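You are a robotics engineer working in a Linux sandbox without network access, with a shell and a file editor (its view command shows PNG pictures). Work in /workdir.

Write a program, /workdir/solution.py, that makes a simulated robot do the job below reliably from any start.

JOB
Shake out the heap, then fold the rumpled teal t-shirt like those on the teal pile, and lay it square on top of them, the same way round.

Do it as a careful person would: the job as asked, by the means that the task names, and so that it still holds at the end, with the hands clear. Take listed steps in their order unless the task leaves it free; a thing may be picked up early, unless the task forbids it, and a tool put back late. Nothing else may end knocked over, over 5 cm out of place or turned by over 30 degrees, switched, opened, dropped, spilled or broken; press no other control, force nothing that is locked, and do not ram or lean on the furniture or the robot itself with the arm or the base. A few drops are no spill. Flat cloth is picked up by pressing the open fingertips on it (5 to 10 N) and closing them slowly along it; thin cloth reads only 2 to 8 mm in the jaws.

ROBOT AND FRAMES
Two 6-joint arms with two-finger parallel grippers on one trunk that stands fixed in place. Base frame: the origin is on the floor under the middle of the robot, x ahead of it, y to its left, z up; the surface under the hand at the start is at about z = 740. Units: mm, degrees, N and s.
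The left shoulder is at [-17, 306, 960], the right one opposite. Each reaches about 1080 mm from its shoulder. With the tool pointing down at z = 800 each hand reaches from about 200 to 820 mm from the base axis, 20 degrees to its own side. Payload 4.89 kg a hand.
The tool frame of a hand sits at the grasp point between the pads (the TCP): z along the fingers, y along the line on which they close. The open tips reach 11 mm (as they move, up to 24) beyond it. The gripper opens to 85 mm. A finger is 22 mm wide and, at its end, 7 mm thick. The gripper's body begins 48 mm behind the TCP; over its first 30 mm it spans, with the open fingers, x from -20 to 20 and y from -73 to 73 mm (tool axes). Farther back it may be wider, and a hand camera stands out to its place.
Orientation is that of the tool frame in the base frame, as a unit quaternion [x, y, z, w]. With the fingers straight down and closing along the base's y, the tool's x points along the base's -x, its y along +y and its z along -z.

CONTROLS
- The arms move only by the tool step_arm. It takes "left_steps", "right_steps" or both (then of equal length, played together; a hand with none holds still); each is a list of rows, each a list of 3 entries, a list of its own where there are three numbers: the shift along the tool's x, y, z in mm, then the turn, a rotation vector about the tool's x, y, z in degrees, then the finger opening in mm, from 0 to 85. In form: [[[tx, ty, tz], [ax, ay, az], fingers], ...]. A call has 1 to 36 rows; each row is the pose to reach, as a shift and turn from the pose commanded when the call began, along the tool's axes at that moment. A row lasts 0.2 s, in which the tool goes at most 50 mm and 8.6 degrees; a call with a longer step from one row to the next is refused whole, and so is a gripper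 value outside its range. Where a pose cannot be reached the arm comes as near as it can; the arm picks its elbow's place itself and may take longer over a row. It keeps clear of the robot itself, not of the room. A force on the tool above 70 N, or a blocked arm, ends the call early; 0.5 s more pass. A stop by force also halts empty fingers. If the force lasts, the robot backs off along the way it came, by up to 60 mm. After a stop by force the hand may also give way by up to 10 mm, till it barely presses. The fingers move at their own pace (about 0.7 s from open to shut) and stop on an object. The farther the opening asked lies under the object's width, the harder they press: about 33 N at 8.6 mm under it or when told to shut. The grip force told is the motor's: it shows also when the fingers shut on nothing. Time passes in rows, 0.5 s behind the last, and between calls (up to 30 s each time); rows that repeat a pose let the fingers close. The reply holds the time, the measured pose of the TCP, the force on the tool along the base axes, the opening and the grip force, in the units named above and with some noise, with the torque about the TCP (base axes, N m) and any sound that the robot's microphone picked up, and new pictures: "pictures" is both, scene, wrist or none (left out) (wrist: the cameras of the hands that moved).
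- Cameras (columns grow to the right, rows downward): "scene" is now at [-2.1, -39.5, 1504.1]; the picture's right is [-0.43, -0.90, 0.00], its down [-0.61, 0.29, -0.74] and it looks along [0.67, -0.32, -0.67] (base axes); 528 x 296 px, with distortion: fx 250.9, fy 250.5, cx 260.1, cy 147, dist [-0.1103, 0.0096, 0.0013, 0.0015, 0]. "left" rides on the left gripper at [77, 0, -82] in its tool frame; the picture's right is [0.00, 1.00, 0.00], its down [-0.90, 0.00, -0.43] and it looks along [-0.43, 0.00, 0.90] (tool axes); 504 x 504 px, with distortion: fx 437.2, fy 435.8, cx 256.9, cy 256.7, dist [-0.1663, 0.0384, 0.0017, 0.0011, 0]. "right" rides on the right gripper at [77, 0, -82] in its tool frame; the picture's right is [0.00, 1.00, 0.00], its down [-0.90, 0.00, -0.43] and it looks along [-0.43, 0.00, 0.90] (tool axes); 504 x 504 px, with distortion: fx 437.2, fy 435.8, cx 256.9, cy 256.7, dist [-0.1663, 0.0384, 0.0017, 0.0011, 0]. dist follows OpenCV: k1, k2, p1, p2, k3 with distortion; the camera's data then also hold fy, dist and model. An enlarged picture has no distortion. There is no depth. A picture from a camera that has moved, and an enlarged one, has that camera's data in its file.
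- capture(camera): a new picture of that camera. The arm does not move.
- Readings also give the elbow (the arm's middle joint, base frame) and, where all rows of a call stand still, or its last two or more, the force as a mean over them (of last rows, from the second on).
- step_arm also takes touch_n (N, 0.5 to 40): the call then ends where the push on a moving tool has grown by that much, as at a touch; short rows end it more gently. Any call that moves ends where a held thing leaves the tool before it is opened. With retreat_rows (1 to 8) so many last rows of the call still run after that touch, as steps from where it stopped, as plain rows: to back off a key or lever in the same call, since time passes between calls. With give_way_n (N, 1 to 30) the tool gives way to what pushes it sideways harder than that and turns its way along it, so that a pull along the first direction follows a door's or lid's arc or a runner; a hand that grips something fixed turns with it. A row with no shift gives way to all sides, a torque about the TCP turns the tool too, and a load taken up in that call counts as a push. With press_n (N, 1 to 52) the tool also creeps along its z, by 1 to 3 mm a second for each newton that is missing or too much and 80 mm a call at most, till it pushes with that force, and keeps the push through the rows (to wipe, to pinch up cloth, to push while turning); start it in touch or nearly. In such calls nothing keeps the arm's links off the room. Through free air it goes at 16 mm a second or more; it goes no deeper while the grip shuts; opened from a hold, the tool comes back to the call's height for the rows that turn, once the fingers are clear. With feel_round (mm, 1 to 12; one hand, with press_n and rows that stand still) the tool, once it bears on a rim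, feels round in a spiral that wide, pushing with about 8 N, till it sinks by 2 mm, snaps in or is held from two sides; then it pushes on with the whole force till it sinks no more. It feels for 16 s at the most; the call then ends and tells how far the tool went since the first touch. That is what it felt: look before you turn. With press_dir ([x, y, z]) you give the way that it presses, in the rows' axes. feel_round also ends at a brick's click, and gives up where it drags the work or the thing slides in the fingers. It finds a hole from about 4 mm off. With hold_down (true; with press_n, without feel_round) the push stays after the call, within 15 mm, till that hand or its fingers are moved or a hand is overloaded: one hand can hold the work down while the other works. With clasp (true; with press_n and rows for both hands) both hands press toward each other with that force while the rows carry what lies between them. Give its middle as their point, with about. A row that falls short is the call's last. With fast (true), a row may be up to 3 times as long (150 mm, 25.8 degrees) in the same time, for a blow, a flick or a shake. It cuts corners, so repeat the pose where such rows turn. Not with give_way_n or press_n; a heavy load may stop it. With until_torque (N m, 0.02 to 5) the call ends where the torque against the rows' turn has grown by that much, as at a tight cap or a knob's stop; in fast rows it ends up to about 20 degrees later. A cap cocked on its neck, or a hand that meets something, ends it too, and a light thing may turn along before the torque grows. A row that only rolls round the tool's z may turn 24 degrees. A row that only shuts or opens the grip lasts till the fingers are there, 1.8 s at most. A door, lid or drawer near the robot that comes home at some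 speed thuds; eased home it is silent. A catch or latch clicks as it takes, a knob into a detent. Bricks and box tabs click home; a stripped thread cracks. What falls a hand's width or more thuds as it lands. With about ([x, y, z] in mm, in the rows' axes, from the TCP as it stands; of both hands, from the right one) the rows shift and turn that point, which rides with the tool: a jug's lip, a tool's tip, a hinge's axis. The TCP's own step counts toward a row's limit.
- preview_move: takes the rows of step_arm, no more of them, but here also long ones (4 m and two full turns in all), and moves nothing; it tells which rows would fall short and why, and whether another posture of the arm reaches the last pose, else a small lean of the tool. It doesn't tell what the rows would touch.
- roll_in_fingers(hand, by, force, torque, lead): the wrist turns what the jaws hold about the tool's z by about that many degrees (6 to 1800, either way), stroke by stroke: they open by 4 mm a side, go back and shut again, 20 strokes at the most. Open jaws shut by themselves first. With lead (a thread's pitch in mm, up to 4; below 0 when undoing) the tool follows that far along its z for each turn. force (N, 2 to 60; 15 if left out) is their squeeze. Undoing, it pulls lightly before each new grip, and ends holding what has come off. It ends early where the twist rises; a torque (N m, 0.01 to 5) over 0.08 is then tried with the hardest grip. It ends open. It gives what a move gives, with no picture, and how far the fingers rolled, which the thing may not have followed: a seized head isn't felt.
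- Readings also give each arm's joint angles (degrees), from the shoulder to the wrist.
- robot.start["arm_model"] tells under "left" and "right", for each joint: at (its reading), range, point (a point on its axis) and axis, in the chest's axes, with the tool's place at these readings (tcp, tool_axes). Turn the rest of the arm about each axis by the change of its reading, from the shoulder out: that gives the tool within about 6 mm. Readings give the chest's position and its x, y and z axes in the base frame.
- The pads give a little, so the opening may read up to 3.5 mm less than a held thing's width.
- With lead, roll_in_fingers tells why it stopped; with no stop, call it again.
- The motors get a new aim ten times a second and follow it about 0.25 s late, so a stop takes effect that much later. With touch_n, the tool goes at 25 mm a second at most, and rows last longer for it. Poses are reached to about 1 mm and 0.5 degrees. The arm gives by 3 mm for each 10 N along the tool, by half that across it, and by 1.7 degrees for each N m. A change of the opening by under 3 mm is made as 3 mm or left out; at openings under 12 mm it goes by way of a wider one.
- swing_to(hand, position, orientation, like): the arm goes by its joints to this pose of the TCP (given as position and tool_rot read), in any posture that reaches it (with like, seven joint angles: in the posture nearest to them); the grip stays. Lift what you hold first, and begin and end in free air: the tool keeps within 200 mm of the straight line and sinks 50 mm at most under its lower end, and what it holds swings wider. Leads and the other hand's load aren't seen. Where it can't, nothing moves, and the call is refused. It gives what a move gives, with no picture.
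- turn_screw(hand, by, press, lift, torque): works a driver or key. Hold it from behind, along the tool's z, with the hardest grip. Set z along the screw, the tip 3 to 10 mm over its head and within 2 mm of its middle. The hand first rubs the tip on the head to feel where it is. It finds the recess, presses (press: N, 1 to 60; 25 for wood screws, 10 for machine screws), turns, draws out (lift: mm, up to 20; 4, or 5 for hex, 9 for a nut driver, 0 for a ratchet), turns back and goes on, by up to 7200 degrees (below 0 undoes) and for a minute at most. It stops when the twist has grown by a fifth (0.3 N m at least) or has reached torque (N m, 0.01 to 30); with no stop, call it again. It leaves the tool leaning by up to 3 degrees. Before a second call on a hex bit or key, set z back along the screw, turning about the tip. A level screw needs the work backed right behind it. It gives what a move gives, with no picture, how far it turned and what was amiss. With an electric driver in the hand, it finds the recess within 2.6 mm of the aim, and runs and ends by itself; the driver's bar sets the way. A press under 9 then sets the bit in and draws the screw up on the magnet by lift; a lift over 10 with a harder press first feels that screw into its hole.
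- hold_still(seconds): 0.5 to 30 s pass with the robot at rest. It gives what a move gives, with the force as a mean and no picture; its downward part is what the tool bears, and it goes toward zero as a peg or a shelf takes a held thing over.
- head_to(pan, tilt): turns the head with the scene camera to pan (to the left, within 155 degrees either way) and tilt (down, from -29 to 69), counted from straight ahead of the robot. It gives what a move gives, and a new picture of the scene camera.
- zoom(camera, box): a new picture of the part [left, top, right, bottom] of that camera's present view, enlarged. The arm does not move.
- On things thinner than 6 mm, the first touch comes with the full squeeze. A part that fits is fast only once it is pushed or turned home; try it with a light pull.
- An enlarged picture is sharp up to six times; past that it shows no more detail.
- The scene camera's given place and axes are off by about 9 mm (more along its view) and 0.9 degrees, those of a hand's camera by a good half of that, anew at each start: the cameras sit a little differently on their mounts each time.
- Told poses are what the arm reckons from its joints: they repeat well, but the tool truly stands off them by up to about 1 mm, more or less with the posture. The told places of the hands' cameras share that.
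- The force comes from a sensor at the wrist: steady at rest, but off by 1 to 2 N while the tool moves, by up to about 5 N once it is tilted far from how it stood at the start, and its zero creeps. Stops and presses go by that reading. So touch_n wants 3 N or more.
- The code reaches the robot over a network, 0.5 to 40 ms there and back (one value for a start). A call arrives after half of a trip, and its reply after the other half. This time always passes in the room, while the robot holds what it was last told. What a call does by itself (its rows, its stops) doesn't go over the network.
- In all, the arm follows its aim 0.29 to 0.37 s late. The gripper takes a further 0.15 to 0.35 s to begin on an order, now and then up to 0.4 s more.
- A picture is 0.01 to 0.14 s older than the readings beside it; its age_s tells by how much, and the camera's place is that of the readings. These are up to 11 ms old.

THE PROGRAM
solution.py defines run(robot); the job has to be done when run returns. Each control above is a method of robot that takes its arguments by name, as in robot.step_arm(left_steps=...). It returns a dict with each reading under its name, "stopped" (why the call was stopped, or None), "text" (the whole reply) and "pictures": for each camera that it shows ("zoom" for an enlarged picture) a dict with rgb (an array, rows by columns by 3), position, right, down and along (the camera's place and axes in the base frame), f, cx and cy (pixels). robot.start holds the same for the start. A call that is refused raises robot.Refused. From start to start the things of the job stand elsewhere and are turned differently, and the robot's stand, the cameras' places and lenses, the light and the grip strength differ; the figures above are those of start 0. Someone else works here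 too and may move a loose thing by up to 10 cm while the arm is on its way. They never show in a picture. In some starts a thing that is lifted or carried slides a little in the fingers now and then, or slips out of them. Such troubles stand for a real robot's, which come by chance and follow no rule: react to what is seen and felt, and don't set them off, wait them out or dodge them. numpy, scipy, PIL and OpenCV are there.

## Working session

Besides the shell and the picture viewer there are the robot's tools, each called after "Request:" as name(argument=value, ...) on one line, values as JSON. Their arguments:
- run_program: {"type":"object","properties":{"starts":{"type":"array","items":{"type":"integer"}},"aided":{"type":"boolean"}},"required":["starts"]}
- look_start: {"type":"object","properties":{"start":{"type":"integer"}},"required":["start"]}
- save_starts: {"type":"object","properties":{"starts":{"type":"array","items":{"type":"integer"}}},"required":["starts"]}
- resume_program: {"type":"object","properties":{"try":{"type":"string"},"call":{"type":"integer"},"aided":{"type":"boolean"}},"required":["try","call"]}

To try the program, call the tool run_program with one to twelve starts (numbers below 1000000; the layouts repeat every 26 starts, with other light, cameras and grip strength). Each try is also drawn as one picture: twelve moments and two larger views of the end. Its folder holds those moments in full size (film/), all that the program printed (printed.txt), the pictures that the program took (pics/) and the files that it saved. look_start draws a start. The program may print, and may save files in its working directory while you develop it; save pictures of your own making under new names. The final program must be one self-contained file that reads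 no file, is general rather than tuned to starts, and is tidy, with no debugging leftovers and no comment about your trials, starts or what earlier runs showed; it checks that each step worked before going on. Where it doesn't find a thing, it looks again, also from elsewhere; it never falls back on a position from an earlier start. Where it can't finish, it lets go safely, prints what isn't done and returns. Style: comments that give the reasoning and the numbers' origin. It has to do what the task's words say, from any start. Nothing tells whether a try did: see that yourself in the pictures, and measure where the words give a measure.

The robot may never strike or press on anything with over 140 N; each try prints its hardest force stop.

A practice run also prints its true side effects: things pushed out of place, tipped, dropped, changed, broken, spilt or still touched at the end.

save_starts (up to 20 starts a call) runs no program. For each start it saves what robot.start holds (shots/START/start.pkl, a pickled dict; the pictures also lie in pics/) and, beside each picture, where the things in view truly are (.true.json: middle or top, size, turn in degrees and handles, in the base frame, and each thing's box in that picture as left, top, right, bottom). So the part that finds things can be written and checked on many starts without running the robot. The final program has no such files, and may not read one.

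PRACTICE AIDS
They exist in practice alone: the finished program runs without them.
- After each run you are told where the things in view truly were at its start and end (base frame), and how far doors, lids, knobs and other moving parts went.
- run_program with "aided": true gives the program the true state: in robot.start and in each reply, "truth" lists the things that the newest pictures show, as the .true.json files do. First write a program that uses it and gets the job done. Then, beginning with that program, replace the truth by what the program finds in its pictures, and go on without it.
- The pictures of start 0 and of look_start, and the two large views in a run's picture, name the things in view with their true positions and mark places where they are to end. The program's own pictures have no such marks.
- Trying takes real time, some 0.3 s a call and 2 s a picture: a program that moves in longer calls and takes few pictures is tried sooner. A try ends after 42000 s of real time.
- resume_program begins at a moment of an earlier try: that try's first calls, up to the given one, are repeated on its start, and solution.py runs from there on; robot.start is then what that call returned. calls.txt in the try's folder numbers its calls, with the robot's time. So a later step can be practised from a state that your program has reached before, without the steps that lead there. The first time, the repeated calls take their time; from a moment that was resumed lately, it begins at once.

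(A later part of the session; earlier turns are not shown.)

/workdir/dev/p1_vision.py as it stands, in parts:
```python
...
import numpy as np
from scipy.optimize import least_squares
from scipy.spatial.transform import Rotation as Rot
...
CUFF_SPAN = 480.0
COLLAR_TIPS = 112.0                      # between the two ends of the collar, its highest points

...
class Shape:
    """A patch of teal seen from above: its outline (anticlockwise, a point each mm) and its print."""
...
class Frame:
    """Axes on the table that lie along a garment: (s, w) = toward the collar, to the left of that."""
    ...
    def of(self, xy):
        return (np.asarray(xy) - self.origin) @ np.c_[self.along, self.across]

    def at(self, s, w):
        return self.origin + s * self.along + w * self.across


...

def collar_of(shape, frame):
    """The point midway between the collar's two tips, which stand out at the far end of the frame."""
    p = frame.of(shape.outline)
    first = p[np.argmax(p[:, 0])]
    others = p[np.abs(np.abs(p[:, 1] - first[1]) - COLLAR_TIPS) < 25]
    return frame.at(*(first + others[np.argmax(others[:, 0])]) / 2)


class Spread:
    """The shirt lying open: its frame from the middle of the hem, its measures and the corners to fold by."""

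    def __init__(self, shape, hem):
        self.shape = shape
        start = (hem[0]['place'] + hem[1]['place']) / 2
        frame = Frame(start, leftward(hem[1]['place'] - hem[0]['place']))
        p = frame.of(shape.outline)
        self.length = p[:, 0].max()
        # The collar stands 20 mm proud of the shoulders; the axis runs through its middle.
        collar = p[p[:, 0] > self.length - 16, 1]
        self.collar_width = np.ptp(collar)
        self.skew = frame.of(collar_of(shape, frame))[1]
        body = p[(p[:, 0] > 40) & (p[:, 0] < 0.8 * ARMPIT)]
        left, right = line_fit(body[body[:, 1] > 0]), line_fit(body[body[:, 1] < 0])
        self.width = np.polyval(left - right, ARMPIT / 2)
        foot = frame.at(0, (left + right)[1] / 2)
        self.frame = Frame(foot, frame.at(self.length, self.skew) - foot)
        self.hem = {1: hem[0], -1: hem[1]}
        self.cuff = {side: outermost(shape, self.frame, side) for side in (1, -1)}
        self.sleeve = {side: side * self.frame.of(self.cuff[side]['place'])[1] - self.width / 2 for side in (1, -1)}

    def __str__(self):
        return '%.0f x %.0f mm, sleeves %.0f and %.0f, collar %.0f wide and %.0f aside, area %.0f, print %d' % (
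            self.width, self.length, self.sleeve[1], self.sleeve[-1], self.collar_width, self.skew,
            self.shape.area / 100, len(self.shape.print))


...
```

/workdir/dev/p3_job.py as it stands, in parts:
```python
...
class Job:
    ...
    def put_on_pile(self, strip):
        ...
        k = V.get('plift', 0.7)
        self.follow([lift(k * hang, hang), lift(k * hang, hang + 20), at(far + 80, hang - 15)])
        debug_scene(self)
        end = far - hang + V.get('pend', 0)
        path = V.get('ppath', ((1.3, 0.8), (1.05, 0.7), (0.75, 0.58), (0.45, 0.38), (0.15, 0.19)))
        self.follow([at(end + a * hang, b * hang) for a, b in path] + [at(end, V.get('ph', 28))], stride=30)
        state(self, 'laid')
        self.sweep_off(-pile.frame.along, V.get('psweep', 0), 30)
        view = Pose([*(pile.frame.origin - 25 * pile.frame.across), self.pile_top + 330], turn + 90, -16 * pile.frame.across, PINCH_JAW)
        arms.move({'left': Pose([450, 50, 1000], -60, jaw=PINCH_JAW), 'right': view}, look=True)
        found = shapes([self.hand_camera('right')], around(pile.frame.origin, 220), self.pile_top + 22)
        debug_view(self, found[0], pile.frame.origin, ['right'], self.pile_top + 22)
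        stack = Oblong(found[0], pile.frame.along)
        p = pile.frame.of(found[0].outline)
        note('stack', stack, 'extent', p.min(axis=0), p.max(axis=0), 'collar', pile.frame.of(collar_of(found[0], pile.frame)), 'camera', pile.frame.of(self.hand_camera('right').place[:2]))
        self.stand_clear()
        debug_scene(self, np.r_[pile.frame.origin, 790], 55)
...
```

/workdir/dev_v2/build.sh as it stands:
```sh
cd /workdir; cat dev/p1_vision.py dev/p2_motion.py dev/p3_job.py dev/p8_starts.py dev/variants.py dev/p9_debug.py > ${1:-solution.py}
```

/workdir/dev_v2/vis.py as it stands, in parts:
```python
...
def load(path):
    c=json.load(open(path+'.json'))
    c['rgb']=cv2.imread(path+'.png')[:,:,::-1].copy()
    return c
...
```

```bash
cd /workdir; python3 - <<'E'
p='dev/p1_vision.py'; s=open(p).read()
a=s.index("def collar_of"); b=s.index("class Spread:")
s=s[:a]+'''def collar_of(shape, frame):
    """The point midway between the collar's two tips, which stand out at the far end of the frame."""
    p = frame.of(shape.outline)
    column = np.round(p[:, 1] - p[:, 1].min()).astype(int)
    top = np.full(column.max() + 1, p[:, 0].max() - 60)
    np.maximum.at(top, column, p[:, 0])
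    both = gaussian_filter1d(maximum_filter1d(top, 3), 3)
    both = (both[COLLAR_TIPS:] + both[:-COLLAR_TIPS]) / 2
    return frame.at(both.max() + 2, p[:, 1].min() + np.argmax(both) + COLLAR_TIPS / 2)


'''+s[b:]
s=s.replace("COLLAR_TIPS = 112.0                      #","COLLAR_TIPS = 106                        #")
s=s.replace("from scipy.optimize","from scipy.ndimage import gaussian_filter1d, maximum_filter1d\nfrom scipy.optimize")
open(p,'w').write(s)
p='dev/p3_job.py'; s=open(p).read()
s=s.replace("pile.frame.origin - 25 * pile.frame.across","pile.frame.origin + 38 * pile.frame.across")
open(p,'w').write(s)
import pickle,numpy as np,sys
exec(open('/workdir/dev/p1_vision.py').read())
for k in [0,1,2,3,6,8,9,10,11,13,14,15]:
    out=[]
    for n in ('04','08','12'):
        o,pr,w=pickle.load(open(f'/workdir/runs/010_start{k}/shape{n}.pkl','rb'))
        sh=Shape(o,pr,w); f=Frame([0,0],np.array([1.,0])); c=collar_of(sh,f)
        out.append((c.round().tolist()))
    print(k,out)
E
bash dev/build.sh; python3 dev/mock.py solution.py 0 1 2 3 6 8 9 10 11 13 14 15 2>&1 | grep -v '^ *$' | cut -c1-200 | grep  'MOCK\|stack\|Error\|Setback\|^strip'
```

```text
0 [[701.0, 109.0], [702.0, 142.0], [698.0, 119.0]]
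1 [[716.0, 113.0], [721.0, 141.0], [720.0, 116.0]]
2 [[714.0, 105.0], [714.0, 158.0], [715.0, 101.0]]
3 [[717.0, 115.0], [715.0, 167.0], [714.0, 134.0]]
6 [[693.0, 120.0], [699.0, 135.0], [698.0, 115.0]]
8 [[692.0, 104.0], [693.0, 137.0], [694.0, 98.0]]
9 [[724.0, 105.0], [722.0, 63.0], [721.0, 112.0]]
10 [[706.0, 110.0], [707.0, 147.0], [707.0, 96.0]]
11 [[716.0, 86.0], [717.0, 101.0], [713.0, 93.0]]
13 [[719.0, 109.0], [719.0, 89.0], [719.0, 109.0]]
14 [[689.0, 107.0], [689.0, 144.0], [688.0, 105.0]]
15 [[713.0, 102.0], [715.0, 37.0], [718.0, 89.0]]
strip 192 x 418 mm at (497, 100), turned -0.1, taper -1, overhang 1, fill 0.97 [211.5  -0.6] collar [209.2   0.2]
stack 177 x 215 mm at (401, -273), turned 4.8, taper 0, overhang 1, fill 0.97 extent [-108.2  -90.9] [107.6  88.1] collar [105.8  -2.9] camera [ 0.1 -4.3]
strip 191 x 419 mm at (497, 120), turned -0.0, taper -0, overhang 1, fill 0.97 [211.8  -0.8] collar [209.    0.4]
stack 176 x 214 mm at (423, -274), turned -19.9, taper 1, overhang 1, fill 0.97 extent [-108.5  -91.2] [106.9  87.8] collar [105.3  -2.2] camera [ 0.1 -4.4]
strip 191 x 418 mm at (497, 100), turned -0.0, taper -1, overhang 1, fill 0.97 [211.   -0.5] collar [209.4   0.3]
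stack 177 x 215 mm at (413, -309), turned 7.0, taper 1, overhang 1, fill 0.97 extent [-108.4  -90.9] [107.3  87.7] collar [105.9  -1.9] camera [ 0.2 -4.4]
strip 191 x 418 mm at (497, 100), turned -0.0, taper -0, overhang 1, fill 0.97 [210.9  -0.3] collar [209.4   0.4]
stack 177 x 215 mm at (427, -343), turned 2.9, taper 0, overhang 1, fill 0.97 extent [-108.4  -90.9] [107.7  88. ] collar [106.   -1.9] camera [ 0.1 -4.3]
strip 191 x 418 mm at (497, 127), turned -0.1, taper -1, overhang 1, fill 0.97 [211.2  -0.6] collar [209.3   0.2]
stack 177 x 214 mm at (417, -271), turned 22.0, taper 0, overhang 1, fill 0.97 extent [-108.6  -90.5] [106.9  88.5] collar [105.4  -0.5] camera [ 0.2 -4.3]
strip 192 x 418 mm at (497, 99), turned 0.2, taper -0, overhang 1, fill 0.97 [210.9  -0. ] collar [209.3   0.1]
stack 177 x 214 mm at (403, -367), turned -13.9, taper 1, overhang 1, fill 0.97 extent [-108.6  -91.2] [106.7  87.7] collar [105.2  -2.2] camera [ 0.2 -4.4]
strip 191 x 418 mm at (497, 100), turned -0.0, taper -1, overhang 1, fill 0.97 [211.4  -0.4] collar [209.3   0.3]
stack 177 x 215 mm at (412, -303), turned -7.9, taper 2, overhang 1, fill 0.97 extent [-109.1  -91. ] [106.5  87.9] collar [104.9  -2. ] camera [ 0.1 -4.2]
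strip 192 x 418 mm at (497, 100), turned -0.1, taper -1, overhang 1, fill 0.97 [211.5  -0.6] collar [209.2   0.2]
stack 177 x 215 mm at (431, -284), turned 5.9, taper -0, overhang 1, fill 0.97 extent [-108.3  -90.7] [107.5  88.1] collar [105.9  -1.7] camera [ 0.1 -4.3]
strip 191 x 418 mm at (497, 100), turned -0.0, taper -1, overhang 1, fill 0.97 [211.2  -0.4] collar [209.3   0.4]
stack 177 x 215 mm at (436, -293), turned 5.9, taper 1, overhang 1, fill 0.97 extent [-108.5  -91.1] [107.5  87.8] collar [105.8  -2.1] camera [ 0.2 -4.3]
strip 191 x 418 mm at (497, 119), turned 0.1, taper -2, overhang 1, fill 0.97 [210.9  -0.4] collar [209.3  -0.5]
stack 177 x 215 mm at (458, -242), turned 2.0, taper -0, overhang 1, fill 0.97 extent [-108.4  -90.9] [107.4  88. ] collar [105.7  -1.9] camera [ 0.2 -4.4]
strip 191 x 418 mm at (497, 100), turned -0.0, taper -0, overhang 1, fill 0.97 [211.   -0.7] collar [209.4   0.3]
stack 177 x 215 mm at (397, -297), turned 6.9, taper 0, overhang 1, fill 0.97 extent [-108.4  -91. ] [107.5  87.9] collar [106.  -2.] camera [-0.  -4.4]
strip 191 x 418 mm at (497, 100), turned -0.0, taper -0, overhang 1, fill 0.97 [211.5  -0.8] collar [209.3   0.5]
stack 177 x 215 mm at (401, -288), turned 4.0, taper -0, overhang 1, fill 0.97 extent [-108.3  -90.7] [107.6  88.1] collar [105.8  -1.7] camera [ 0.1 -4.3]
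```

Request:
run_program(starts=[0,1,2,3,6,8,9,10,11,13,14,15], aided=true)

```text
start 0: the program ran to its end; ended at 173 s after 62 calls; force stops 0; side effects: none; picture: runs/011_start0/film.png
truly, at the start (base frame, mm): teal t-shirt middle [752.0, -382.0, 772.0], its own corners (two of the hem, then the upper outer ends) [[673.0, -377.0, 741.0], [746.0, -378.0, 741.0], [789.0, -486.0, 741.0], [707.0, -299.0, 741.0]], the middle of its top edge [833.0, -415.0, 745.0], 20% lying open; folded teal t-shirt middle [401.0, -273.0, 777.0], turned -85.0 degrees; folded teal t-shirt middle [403.0, -279.0, 756.0], turned -88.0 degrees; shirt board middle [401.0, -278.0, 743.0], turned -87.0 degrees
truly, at the end (base frame, mm): teal t-shirt middle [396.0, -279.0, 801.0], its own corners (two of the hem, then the upper outer ends) [[477.0, -234.0, 798.0], [478.0, -323.0, 796.0], [464.0, -257.0, 799.0], [432.0, -253.0, 802.0]], the middle of its top edge [517.0, -266.0, 789.0], 30% lying open; folded teal t-shirt middle [401.0, -273.0, 777.0], turned -85.0 degrees; folded teal t-shirt middle [403.0, -279.0, 756.0], turned -88.0 degrees; shirt board middle [401.0, -278.0, 743.0], turned -87.0 degrees

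start 1: the program ran to its end; ended at 159 s after 58 calls; force stops 0; side effects: none; picture: runs/011_start1/film.png
truly, at the start (base frame, mm): teal t-shirt middle [669.0, -367.0, 772.0], its own corners (two of the hem, then the upper outer ends) [[590.0, -372.0, 741.0], [662.0, -363.0, 741.0], [719.0, -465.0, 741.0], [613.0, -290.0, 741.0]], the middle of its top edge [753.0, -389.0, 745.0], 21% lying open; folded teal t-shirt middle [423.0, -274.0, 777.0], turned -110.0 degrees; folded teal t-shirt middle [418.0, -279.0, 756.0], turned -113.0 degrees; shirt board middle [420.0, -278.0, 743.0], turned -111.0 degrees
truly, at the end (base frame, mm): teal t-shirt middle [412.0, -273.0, 800.0], its own corners (two of the hem, then the upper outer ends) [[516.0, -256.0, 797.0], [478.0, -348.0, 798.0], [472.0, -308.0, 793.0], [463.0, -291.0, 796.0]], the middle of its top edge [512.0, -322.0, 789.0], 30% lying open; folded teal t-shirt middle [423.0, -274.0, 777.0], turned -110.0 degrees; folded teal t-shirt middle [418.0, -279.0, 756.0], turned -113.0 degrees; shirt board middle [420.0, -278.0, 743.0], turned -111.0 degrees

start 2: the program ran to its end; ended at 192 s after 66 calls; force stops 0; side effects: none; picture: runs/011_start2/film.png
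truly, at the start (base frame, mm): teal t-shirt middle [672.0, -384.0, 772.0], its own corners (two of the hem, then the upper outer ends) [[593.0, -375.0, 741.0], [665.0, -380.0, 741.0], [703.0, -490.0, 741.0], [631.0, -299.0, 741.0]], the middle of its top edge [750.0, -422.0, 745.0], 21% lying open; folded teal t-shirt middle [413.0, -309.0, 777.0], turned -83.0 degrees; folded teal t-shirt middle [415.0, -313.0, 756.0], turned -86.0 degrees; shirt board middle [412.0, -314.0, 743.0], turned -85.0 degrees
truly, at the end (base frame, mm): teal t-shirt middle [408.0, -307.0, 802.0], its own corners (two of the hem, then the upper outer ends) [[483.0, -220.0, 795.0], [496.0, -342.0, 796.0], [473.0, -260.0, 800.0], [464.0, -328.0, 798.0]], the middle of its top edge [518.0, -290.0, 789.0], 28% lying open; folded teal t-shirt middle [413.0, -309.0, 777.0], turned -83.0 degrees; folded teal t-shirt middle [415.0, -313.0, 756.0], turned -86.0 degrees; shirt board middle [412.0, -314.0, 743.0], turned -85.0 degrees

start 3: the program ran to its end; ended at 141 s after 53 calls; force stops 0; side effects: none; picture: runs/011_start3/film.png
truly, at the start (base frame, mm): teal t-shirt middle [696.0, -459.0, 772.0], its own corners (two of the hem, then the upper outer ends) [[621.0, -433.0, 741.0], [691.0, -453.0, 741.0], [705.0, -569.0, 741.0], [674.0, -367.0, 741.0]], the middle of its top edge [765.0, -511.0, 745.0], 21% lying open; folded teal t-shirt middle [427.0, -343.0, 777.0], turned -87.0 degrees; folded teal t-shirt middle [428.0, -350.0, 756.0], turned -90.0 degrees; shirt board middle [426.0, -348.0, 743.0], turned -88.0 degrees
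truly, at the end (base frame, mm): teal t-shirt middle [429.0, -355.0, 801.0], its own corners (two of the hem, then the upper outer ends) [[510.0, -296.0, 792.0], [503.0, -400.0, 798.0], [488.0, -379.0, 799.0], [481.0, -343.0, 803.0]], the middle of its top edge [546.0, -366.0, 780.0], 29% lying open; folded teal t-shirt middle [422.0, -344.0, 777.0], turned -88.0 degrees; folded teal t-shirt middle [428.0, -350.0, 756.0], turned -90.0 degrees; shirt board middle [426.0, -348.0, 743.0], turned -88.0 degrees

start 6: the program ran to its end; ended at 143 s after 52 calls; force stops 0; side effects: none; picture: runs/011_start6/film.png
truly, at the start (base frame, mm): teal t-shirt middle [724.0, -357.0, 772.0], its own corners (two of the hem, then the upper outer ends) [[645.0, -345.0, 741.0], [718.0, -352.0, 741.0], [752.0, -463.0, 741.0], [686.0, -270.0, 741.0]], the middle of its top edge [801.0, -396.0, 745.0], 21% lying open; folded teal t-shirt middle [417.0, -271.0, 777.0], turned -68.0 degrees; folded teal t-shirt middle [420.0, -278.0, 756.0], turned -71.0 degrees; shirt board middle [418.0, -276.0, 743.0], turned -70.0 degrees
truly, at the end (base frame, mm): teal t-shirt middle [414.0, -273.0, 802.0], its own corners (two of the hem, then the upper outer ends) [[463.0, -123.0, 773.0], [499.0, -280.0, 802.0], [486.0, -247.0, 793.0], [452.0, -270.0, 800.0]], the middle of its top edge [506.0, -230.0, 792.0], 29% lying open; folded teal t-shirt middle [417.0, -271.0, 777.0], turned -68.0 degrees; folded teal t-shirt middle [420.0, -278.0, 756.0], turned -71.0 degrees; shirt board middle [418.0, -276.0, 743.0], turned -70.0 degrees

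start 8: the program ran to its end; ended at 141 s after 52 calls; force stops 0; side effects: none; picture: runs/011_start8/film.png
truly, at the start (base frame, mm): teal t-shirt middle [732.0, -418.0, 772.0], its own corners (two of the hem, then the upper outer ends) [[653.0, -407.0, 741.0], [726.0, -413.0, 741.0], [762.0, -524.0, 741.0], [692.0, -332.0, 741.0]], the middle of its top edge [810.0, -456.0, 745.0], 21% lying open; folded teal t-shirt middle [403.0, -367.0, 777.0], turned -104.0 degrees; folded teal t-shirt middle [399.0, -377.0, 756.0], turned -107.0 degrees; shirt board middle [401.0, -372.0, 743.0], turned -105.0 degrees
truly, at the end (base frame, mm): teal t-shirt middle [403.0, -368.0, 802.0], its own corners (two of the hem, then the upper outer ends) [[508.0, -334.0, 794.0], [469.0, -443.0, 794.0], [467.0, -397.0, 793.0], [446.0, -356.0, 804.0]], the middle of its top edge [505.0, -409.0, 789.0], 27% lying open; folded teal t-shirt middle [403.0, -367.0, 777.0], turned -104.0 degrees; folded teal t-shirt middle [399.0, -377.0, 756.0], turned -107.0 degrees; shirt board middle [401.0, -372.0, 743.0], turned -105.0 degrees

start 9: the program ran to its end; ended at 50 s after 22 calls; force stops 0; side effects: none; picture: runs/011_start9/film.png
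truly, at the start (base frame, mm): teal t-shirt middle [751.0, -403.0, 772.0], its own corners (two of the hem, then the upper outer ends) [[674.0, -386.0, 741.0], [746.0, -398.0, 741.0], [772.0, -511.0, 741.0], [719.0, -314.0, 741.0]], the middle of its top edge [826.0, -448.0, 745.0], 21% lying open; folded teal t-shirt middle [412.0, -303.0, 777.0], turned -98.0 degrees; folded teal t-shirt middle [410.0, -317.0, 756.0], turned -100.0 degrees; shirt board middle [411.0, -308.0, 743.0], turned -99.0 degrees
truly, at the end (base frame, mm): teal t-shirt middle [680.0, 71.0, 749.0], its own corners (two of the hem, then the upper outer ends) [[587.0, 228.0, 742.0], [599.0, -86.0, 745.0], [668.0, -159.0, 748.0], [664.0, 293.0, 748.0]], the middle of its top edge [746.0, 67.0, 752.0], 43% lying open

start 10: the program ran to its end; ended at 57 s after 23 calls; force stops 0; side effects: none; picture: runs/011_start10/film.png
truly, at the start (base frame, mm): teal t-shirt middle [761.0, -390.0, 772.0], its own corners (two of the hem, then the upper outer ends) [[682.0, -396.0, 741.0], [754.0, -386.0, 741.0], [813.0, -487.0, 741.0], [704.0, -314.0, 741.0]], the middle of its top edge [845.0, -410.0, 745.0], 21% lying open; folded teal t-shirt middle [431.0, -284.0, 777.0], turned -84.0 degrees; folded teal t-shirt middle [433.0, -289.0, 756.0], turned -87.0 degrees; shirt board middle [431.0, -289.0, 743.0], turned -86.0 degrees
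truly, at the end (base frame, mm): teal t-shirt middle [686.0, 64.0, 749.0], its own corners (two of the hem, then the upper outer ends) [[595.0, 217.0, 742.0], [604.0, -92.0, 751.0], [696.0, -164.0, 750.0], [676.0, 289.0, 743.0]], the middle of its top edge [758.0, 59.0, 755.0], 41% lying open; folded teal t-shirt middle [431.0, -284.0, 777.0], turned -84.0 degrees

start 11: the program ran to its end; ended at 155 s after 58 calls; force stops 0; side effects: none; picture: runs/011_start11/film.png
truly, at the start (base frame, mm): teal t-shirt middle [732.0, -434.0, 772.0], its own corners (two of the hem, then the upper outer ends) [[653.0, -427.0, 741.0], [726.0, -430.0, 741.0], [767.0, -539.0, 741.0], [689.0, -350.0, 741.0]], the middle of its top edge [812.0, -469.0, 745.0], 21% lying open; folded teal t-shirt middle [436.0, -293.0, 777.0], turned -84.0 degrees; folded teal t-shirt middle [438.0, -298.0, 756.0], turned -87.0 degrees; shirt board middle [435.0, -298.0, 743.0], turned -86.0 degrees
truly, at the end (base frame, mm): teal t-shirt middle [427.0, -294.0, 803.0], its own corners (two of the hem, then the upper outer ends) [[519.0, -206.0, 800.0], [514.0, -355.0, 792.0], [484.0, -281.0, 804.0], [452.0, -292.0, 802.0]], the middle of its top edge [539.0, -286.0, 789.0], 28% lying open; folded teal t-shirt middle [436.0, -293.0, 777.0], turned -84.0 degrees; folded teal t-shirt middle [438.0, -298.0, 756.0], turned -87.0 degrees; shirt board middle [435.0, -298.0, 743.0], turned -86.0 degrees

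start 13: the program ran to its end; ended at 151 s after 57 calls; force stops 0; side effects: none; picture: runs/011_start13/film.png
truly, at the start (base frame, mm): teal t-shirt middle [710.0, -346.0, 772.0], its own corners (two of the hem, then the upper outer ends) [[633.0, -328.0, 741.0], [705.0, -341.0, 741.0], [730.0, -455.0, 741.0], [679.0, -257.0, 741.0]], the middle of its top edge [784.0, -392.0, 745.0], 21% lying open; folded teal t-shirt middle [458.0, -242.0, 777.0], turned -88.0 degrees; folded teal t-shirt middle [457.0, -250.0, 756.0], turned -91.0 degrees; shirt board middle [456.0, -247.0, 743.0], turned -89.0 degrees
truly, at the end (base frame, mm): teal t-shirt middle [449.0, -242.0, 803.0], its own corners (two of the hem, then the upper outer ends) [[533.0, -187.0, 797.0], [533.0, -299.0, 796.0], [494.0, -276.0, 798.0], [477.0, -238.0, 794.0]], the middle of its top edge [561.0, -224.0, 789.0], 28% lying open; folded teal t-shirt middle [457.0, -242.0, 777.0], turned -88.0 degrees; folded teal t-shirt middle [457.0, -250.0, 756.0], turned -91.0 degrees; shirt board middle [456.0, -247.0, 743.0], turned -89.0 degrees

start 14: the program ran to its end; ended at 149 s after 55 calls; force stops 0; side effects: none; picture: runs/011_start14/film.png
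truly, at the start (base frame, mm): teal t-shirt middle [653.0, -448.0, 772.0], its own corners (two of the hem, then the upper outer ends) [[573.0, -447.0, 741.0], [646.0, -444.0, 741.0], [695.0, -550.0, 741.0], [603.0, -367.0, 741.0]], the middle of its top edge [735.0, -477.0, 745.0], 20% lying open; folded teal t-shirt middle [397.0, -297.0, 777.0], turned -83.0 degrees; folded teal t-shirt middle [399.0, -301.0, 756.0], turned -85.0 degrees; shirt board middle [396.0, -302.0, 743.0], turned -84.0 degrees
truly, at the end (base frame, mm): teal t-shirt middle [396.0, -298.0, 802.0], its own corners (two of the hem, then the upper outer ends) [[479.0, -233.0, 793.0], [489.0, -340.0, 795.0], [471.0, -333.0, 796.0], [436.0, -258.0, 801.0]], the middle of its top edge [504.0, -283.0, 789.0], 26% lying open; folded teal t-shirt middle [396.0, -297.0, 777.0], turned -82.0 degrees; folded teal t-shirt middle [399.0, -301.0, 756.0], turned -85.0 degrees; shirt board middle [396.0, -302.0, 743.0], turned -84.0 degrees

start 15: the program ran to its end; ended at 148 s after 54 calls; force stops 0; side effects: none; picture: runs/011_start15/film.png
truly, at the start (base frame, mm): teal t-shirt middle [754.0, -437.0, 772.0], its own corners (two of the hem, then the upper outer ends) [[675.0, -429.0, 741.0], [748.0, -433.0, 741.0], [787.0, -543.0, 741.0], [713.0, -353.0, 741.0]], the middle of its top edge [833.0, -474.0, 745.0], 20% lying open; folded teal t-shirt middle [401.0, -288.0, 777.0], turned -86.0 degrees; folded teal t-shirt middle [403.0, -294.0, 756.0], turned -89.0 degrees; shirt board middle [400.0, -293.0, 743.0], turned -88.0 degrees
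truly, at the end (base frame, mm): teal t-shirt middle [401.0, -281.0, 802.0], its own corners (two of the hem, then the upper outer ends) [[477.0, -223.0, 799.0], [489.0, -317.0, 792.0], [462.0, -295.0, 805.0], [469.0, -272.0, 803.0]], the middle of its top edge [513.0, -275.0, 789.0], 29% lying open; folded teal t-shirt middle [401.0, -288.0, 777.0], turned -86.0 degrees; folded teal t-shirt middle [403.0, -294.0, 756.0], turned -89.0 degrees; shirt board middle [400.0, -293.0, 743.0], turned -88.0 degrees
```

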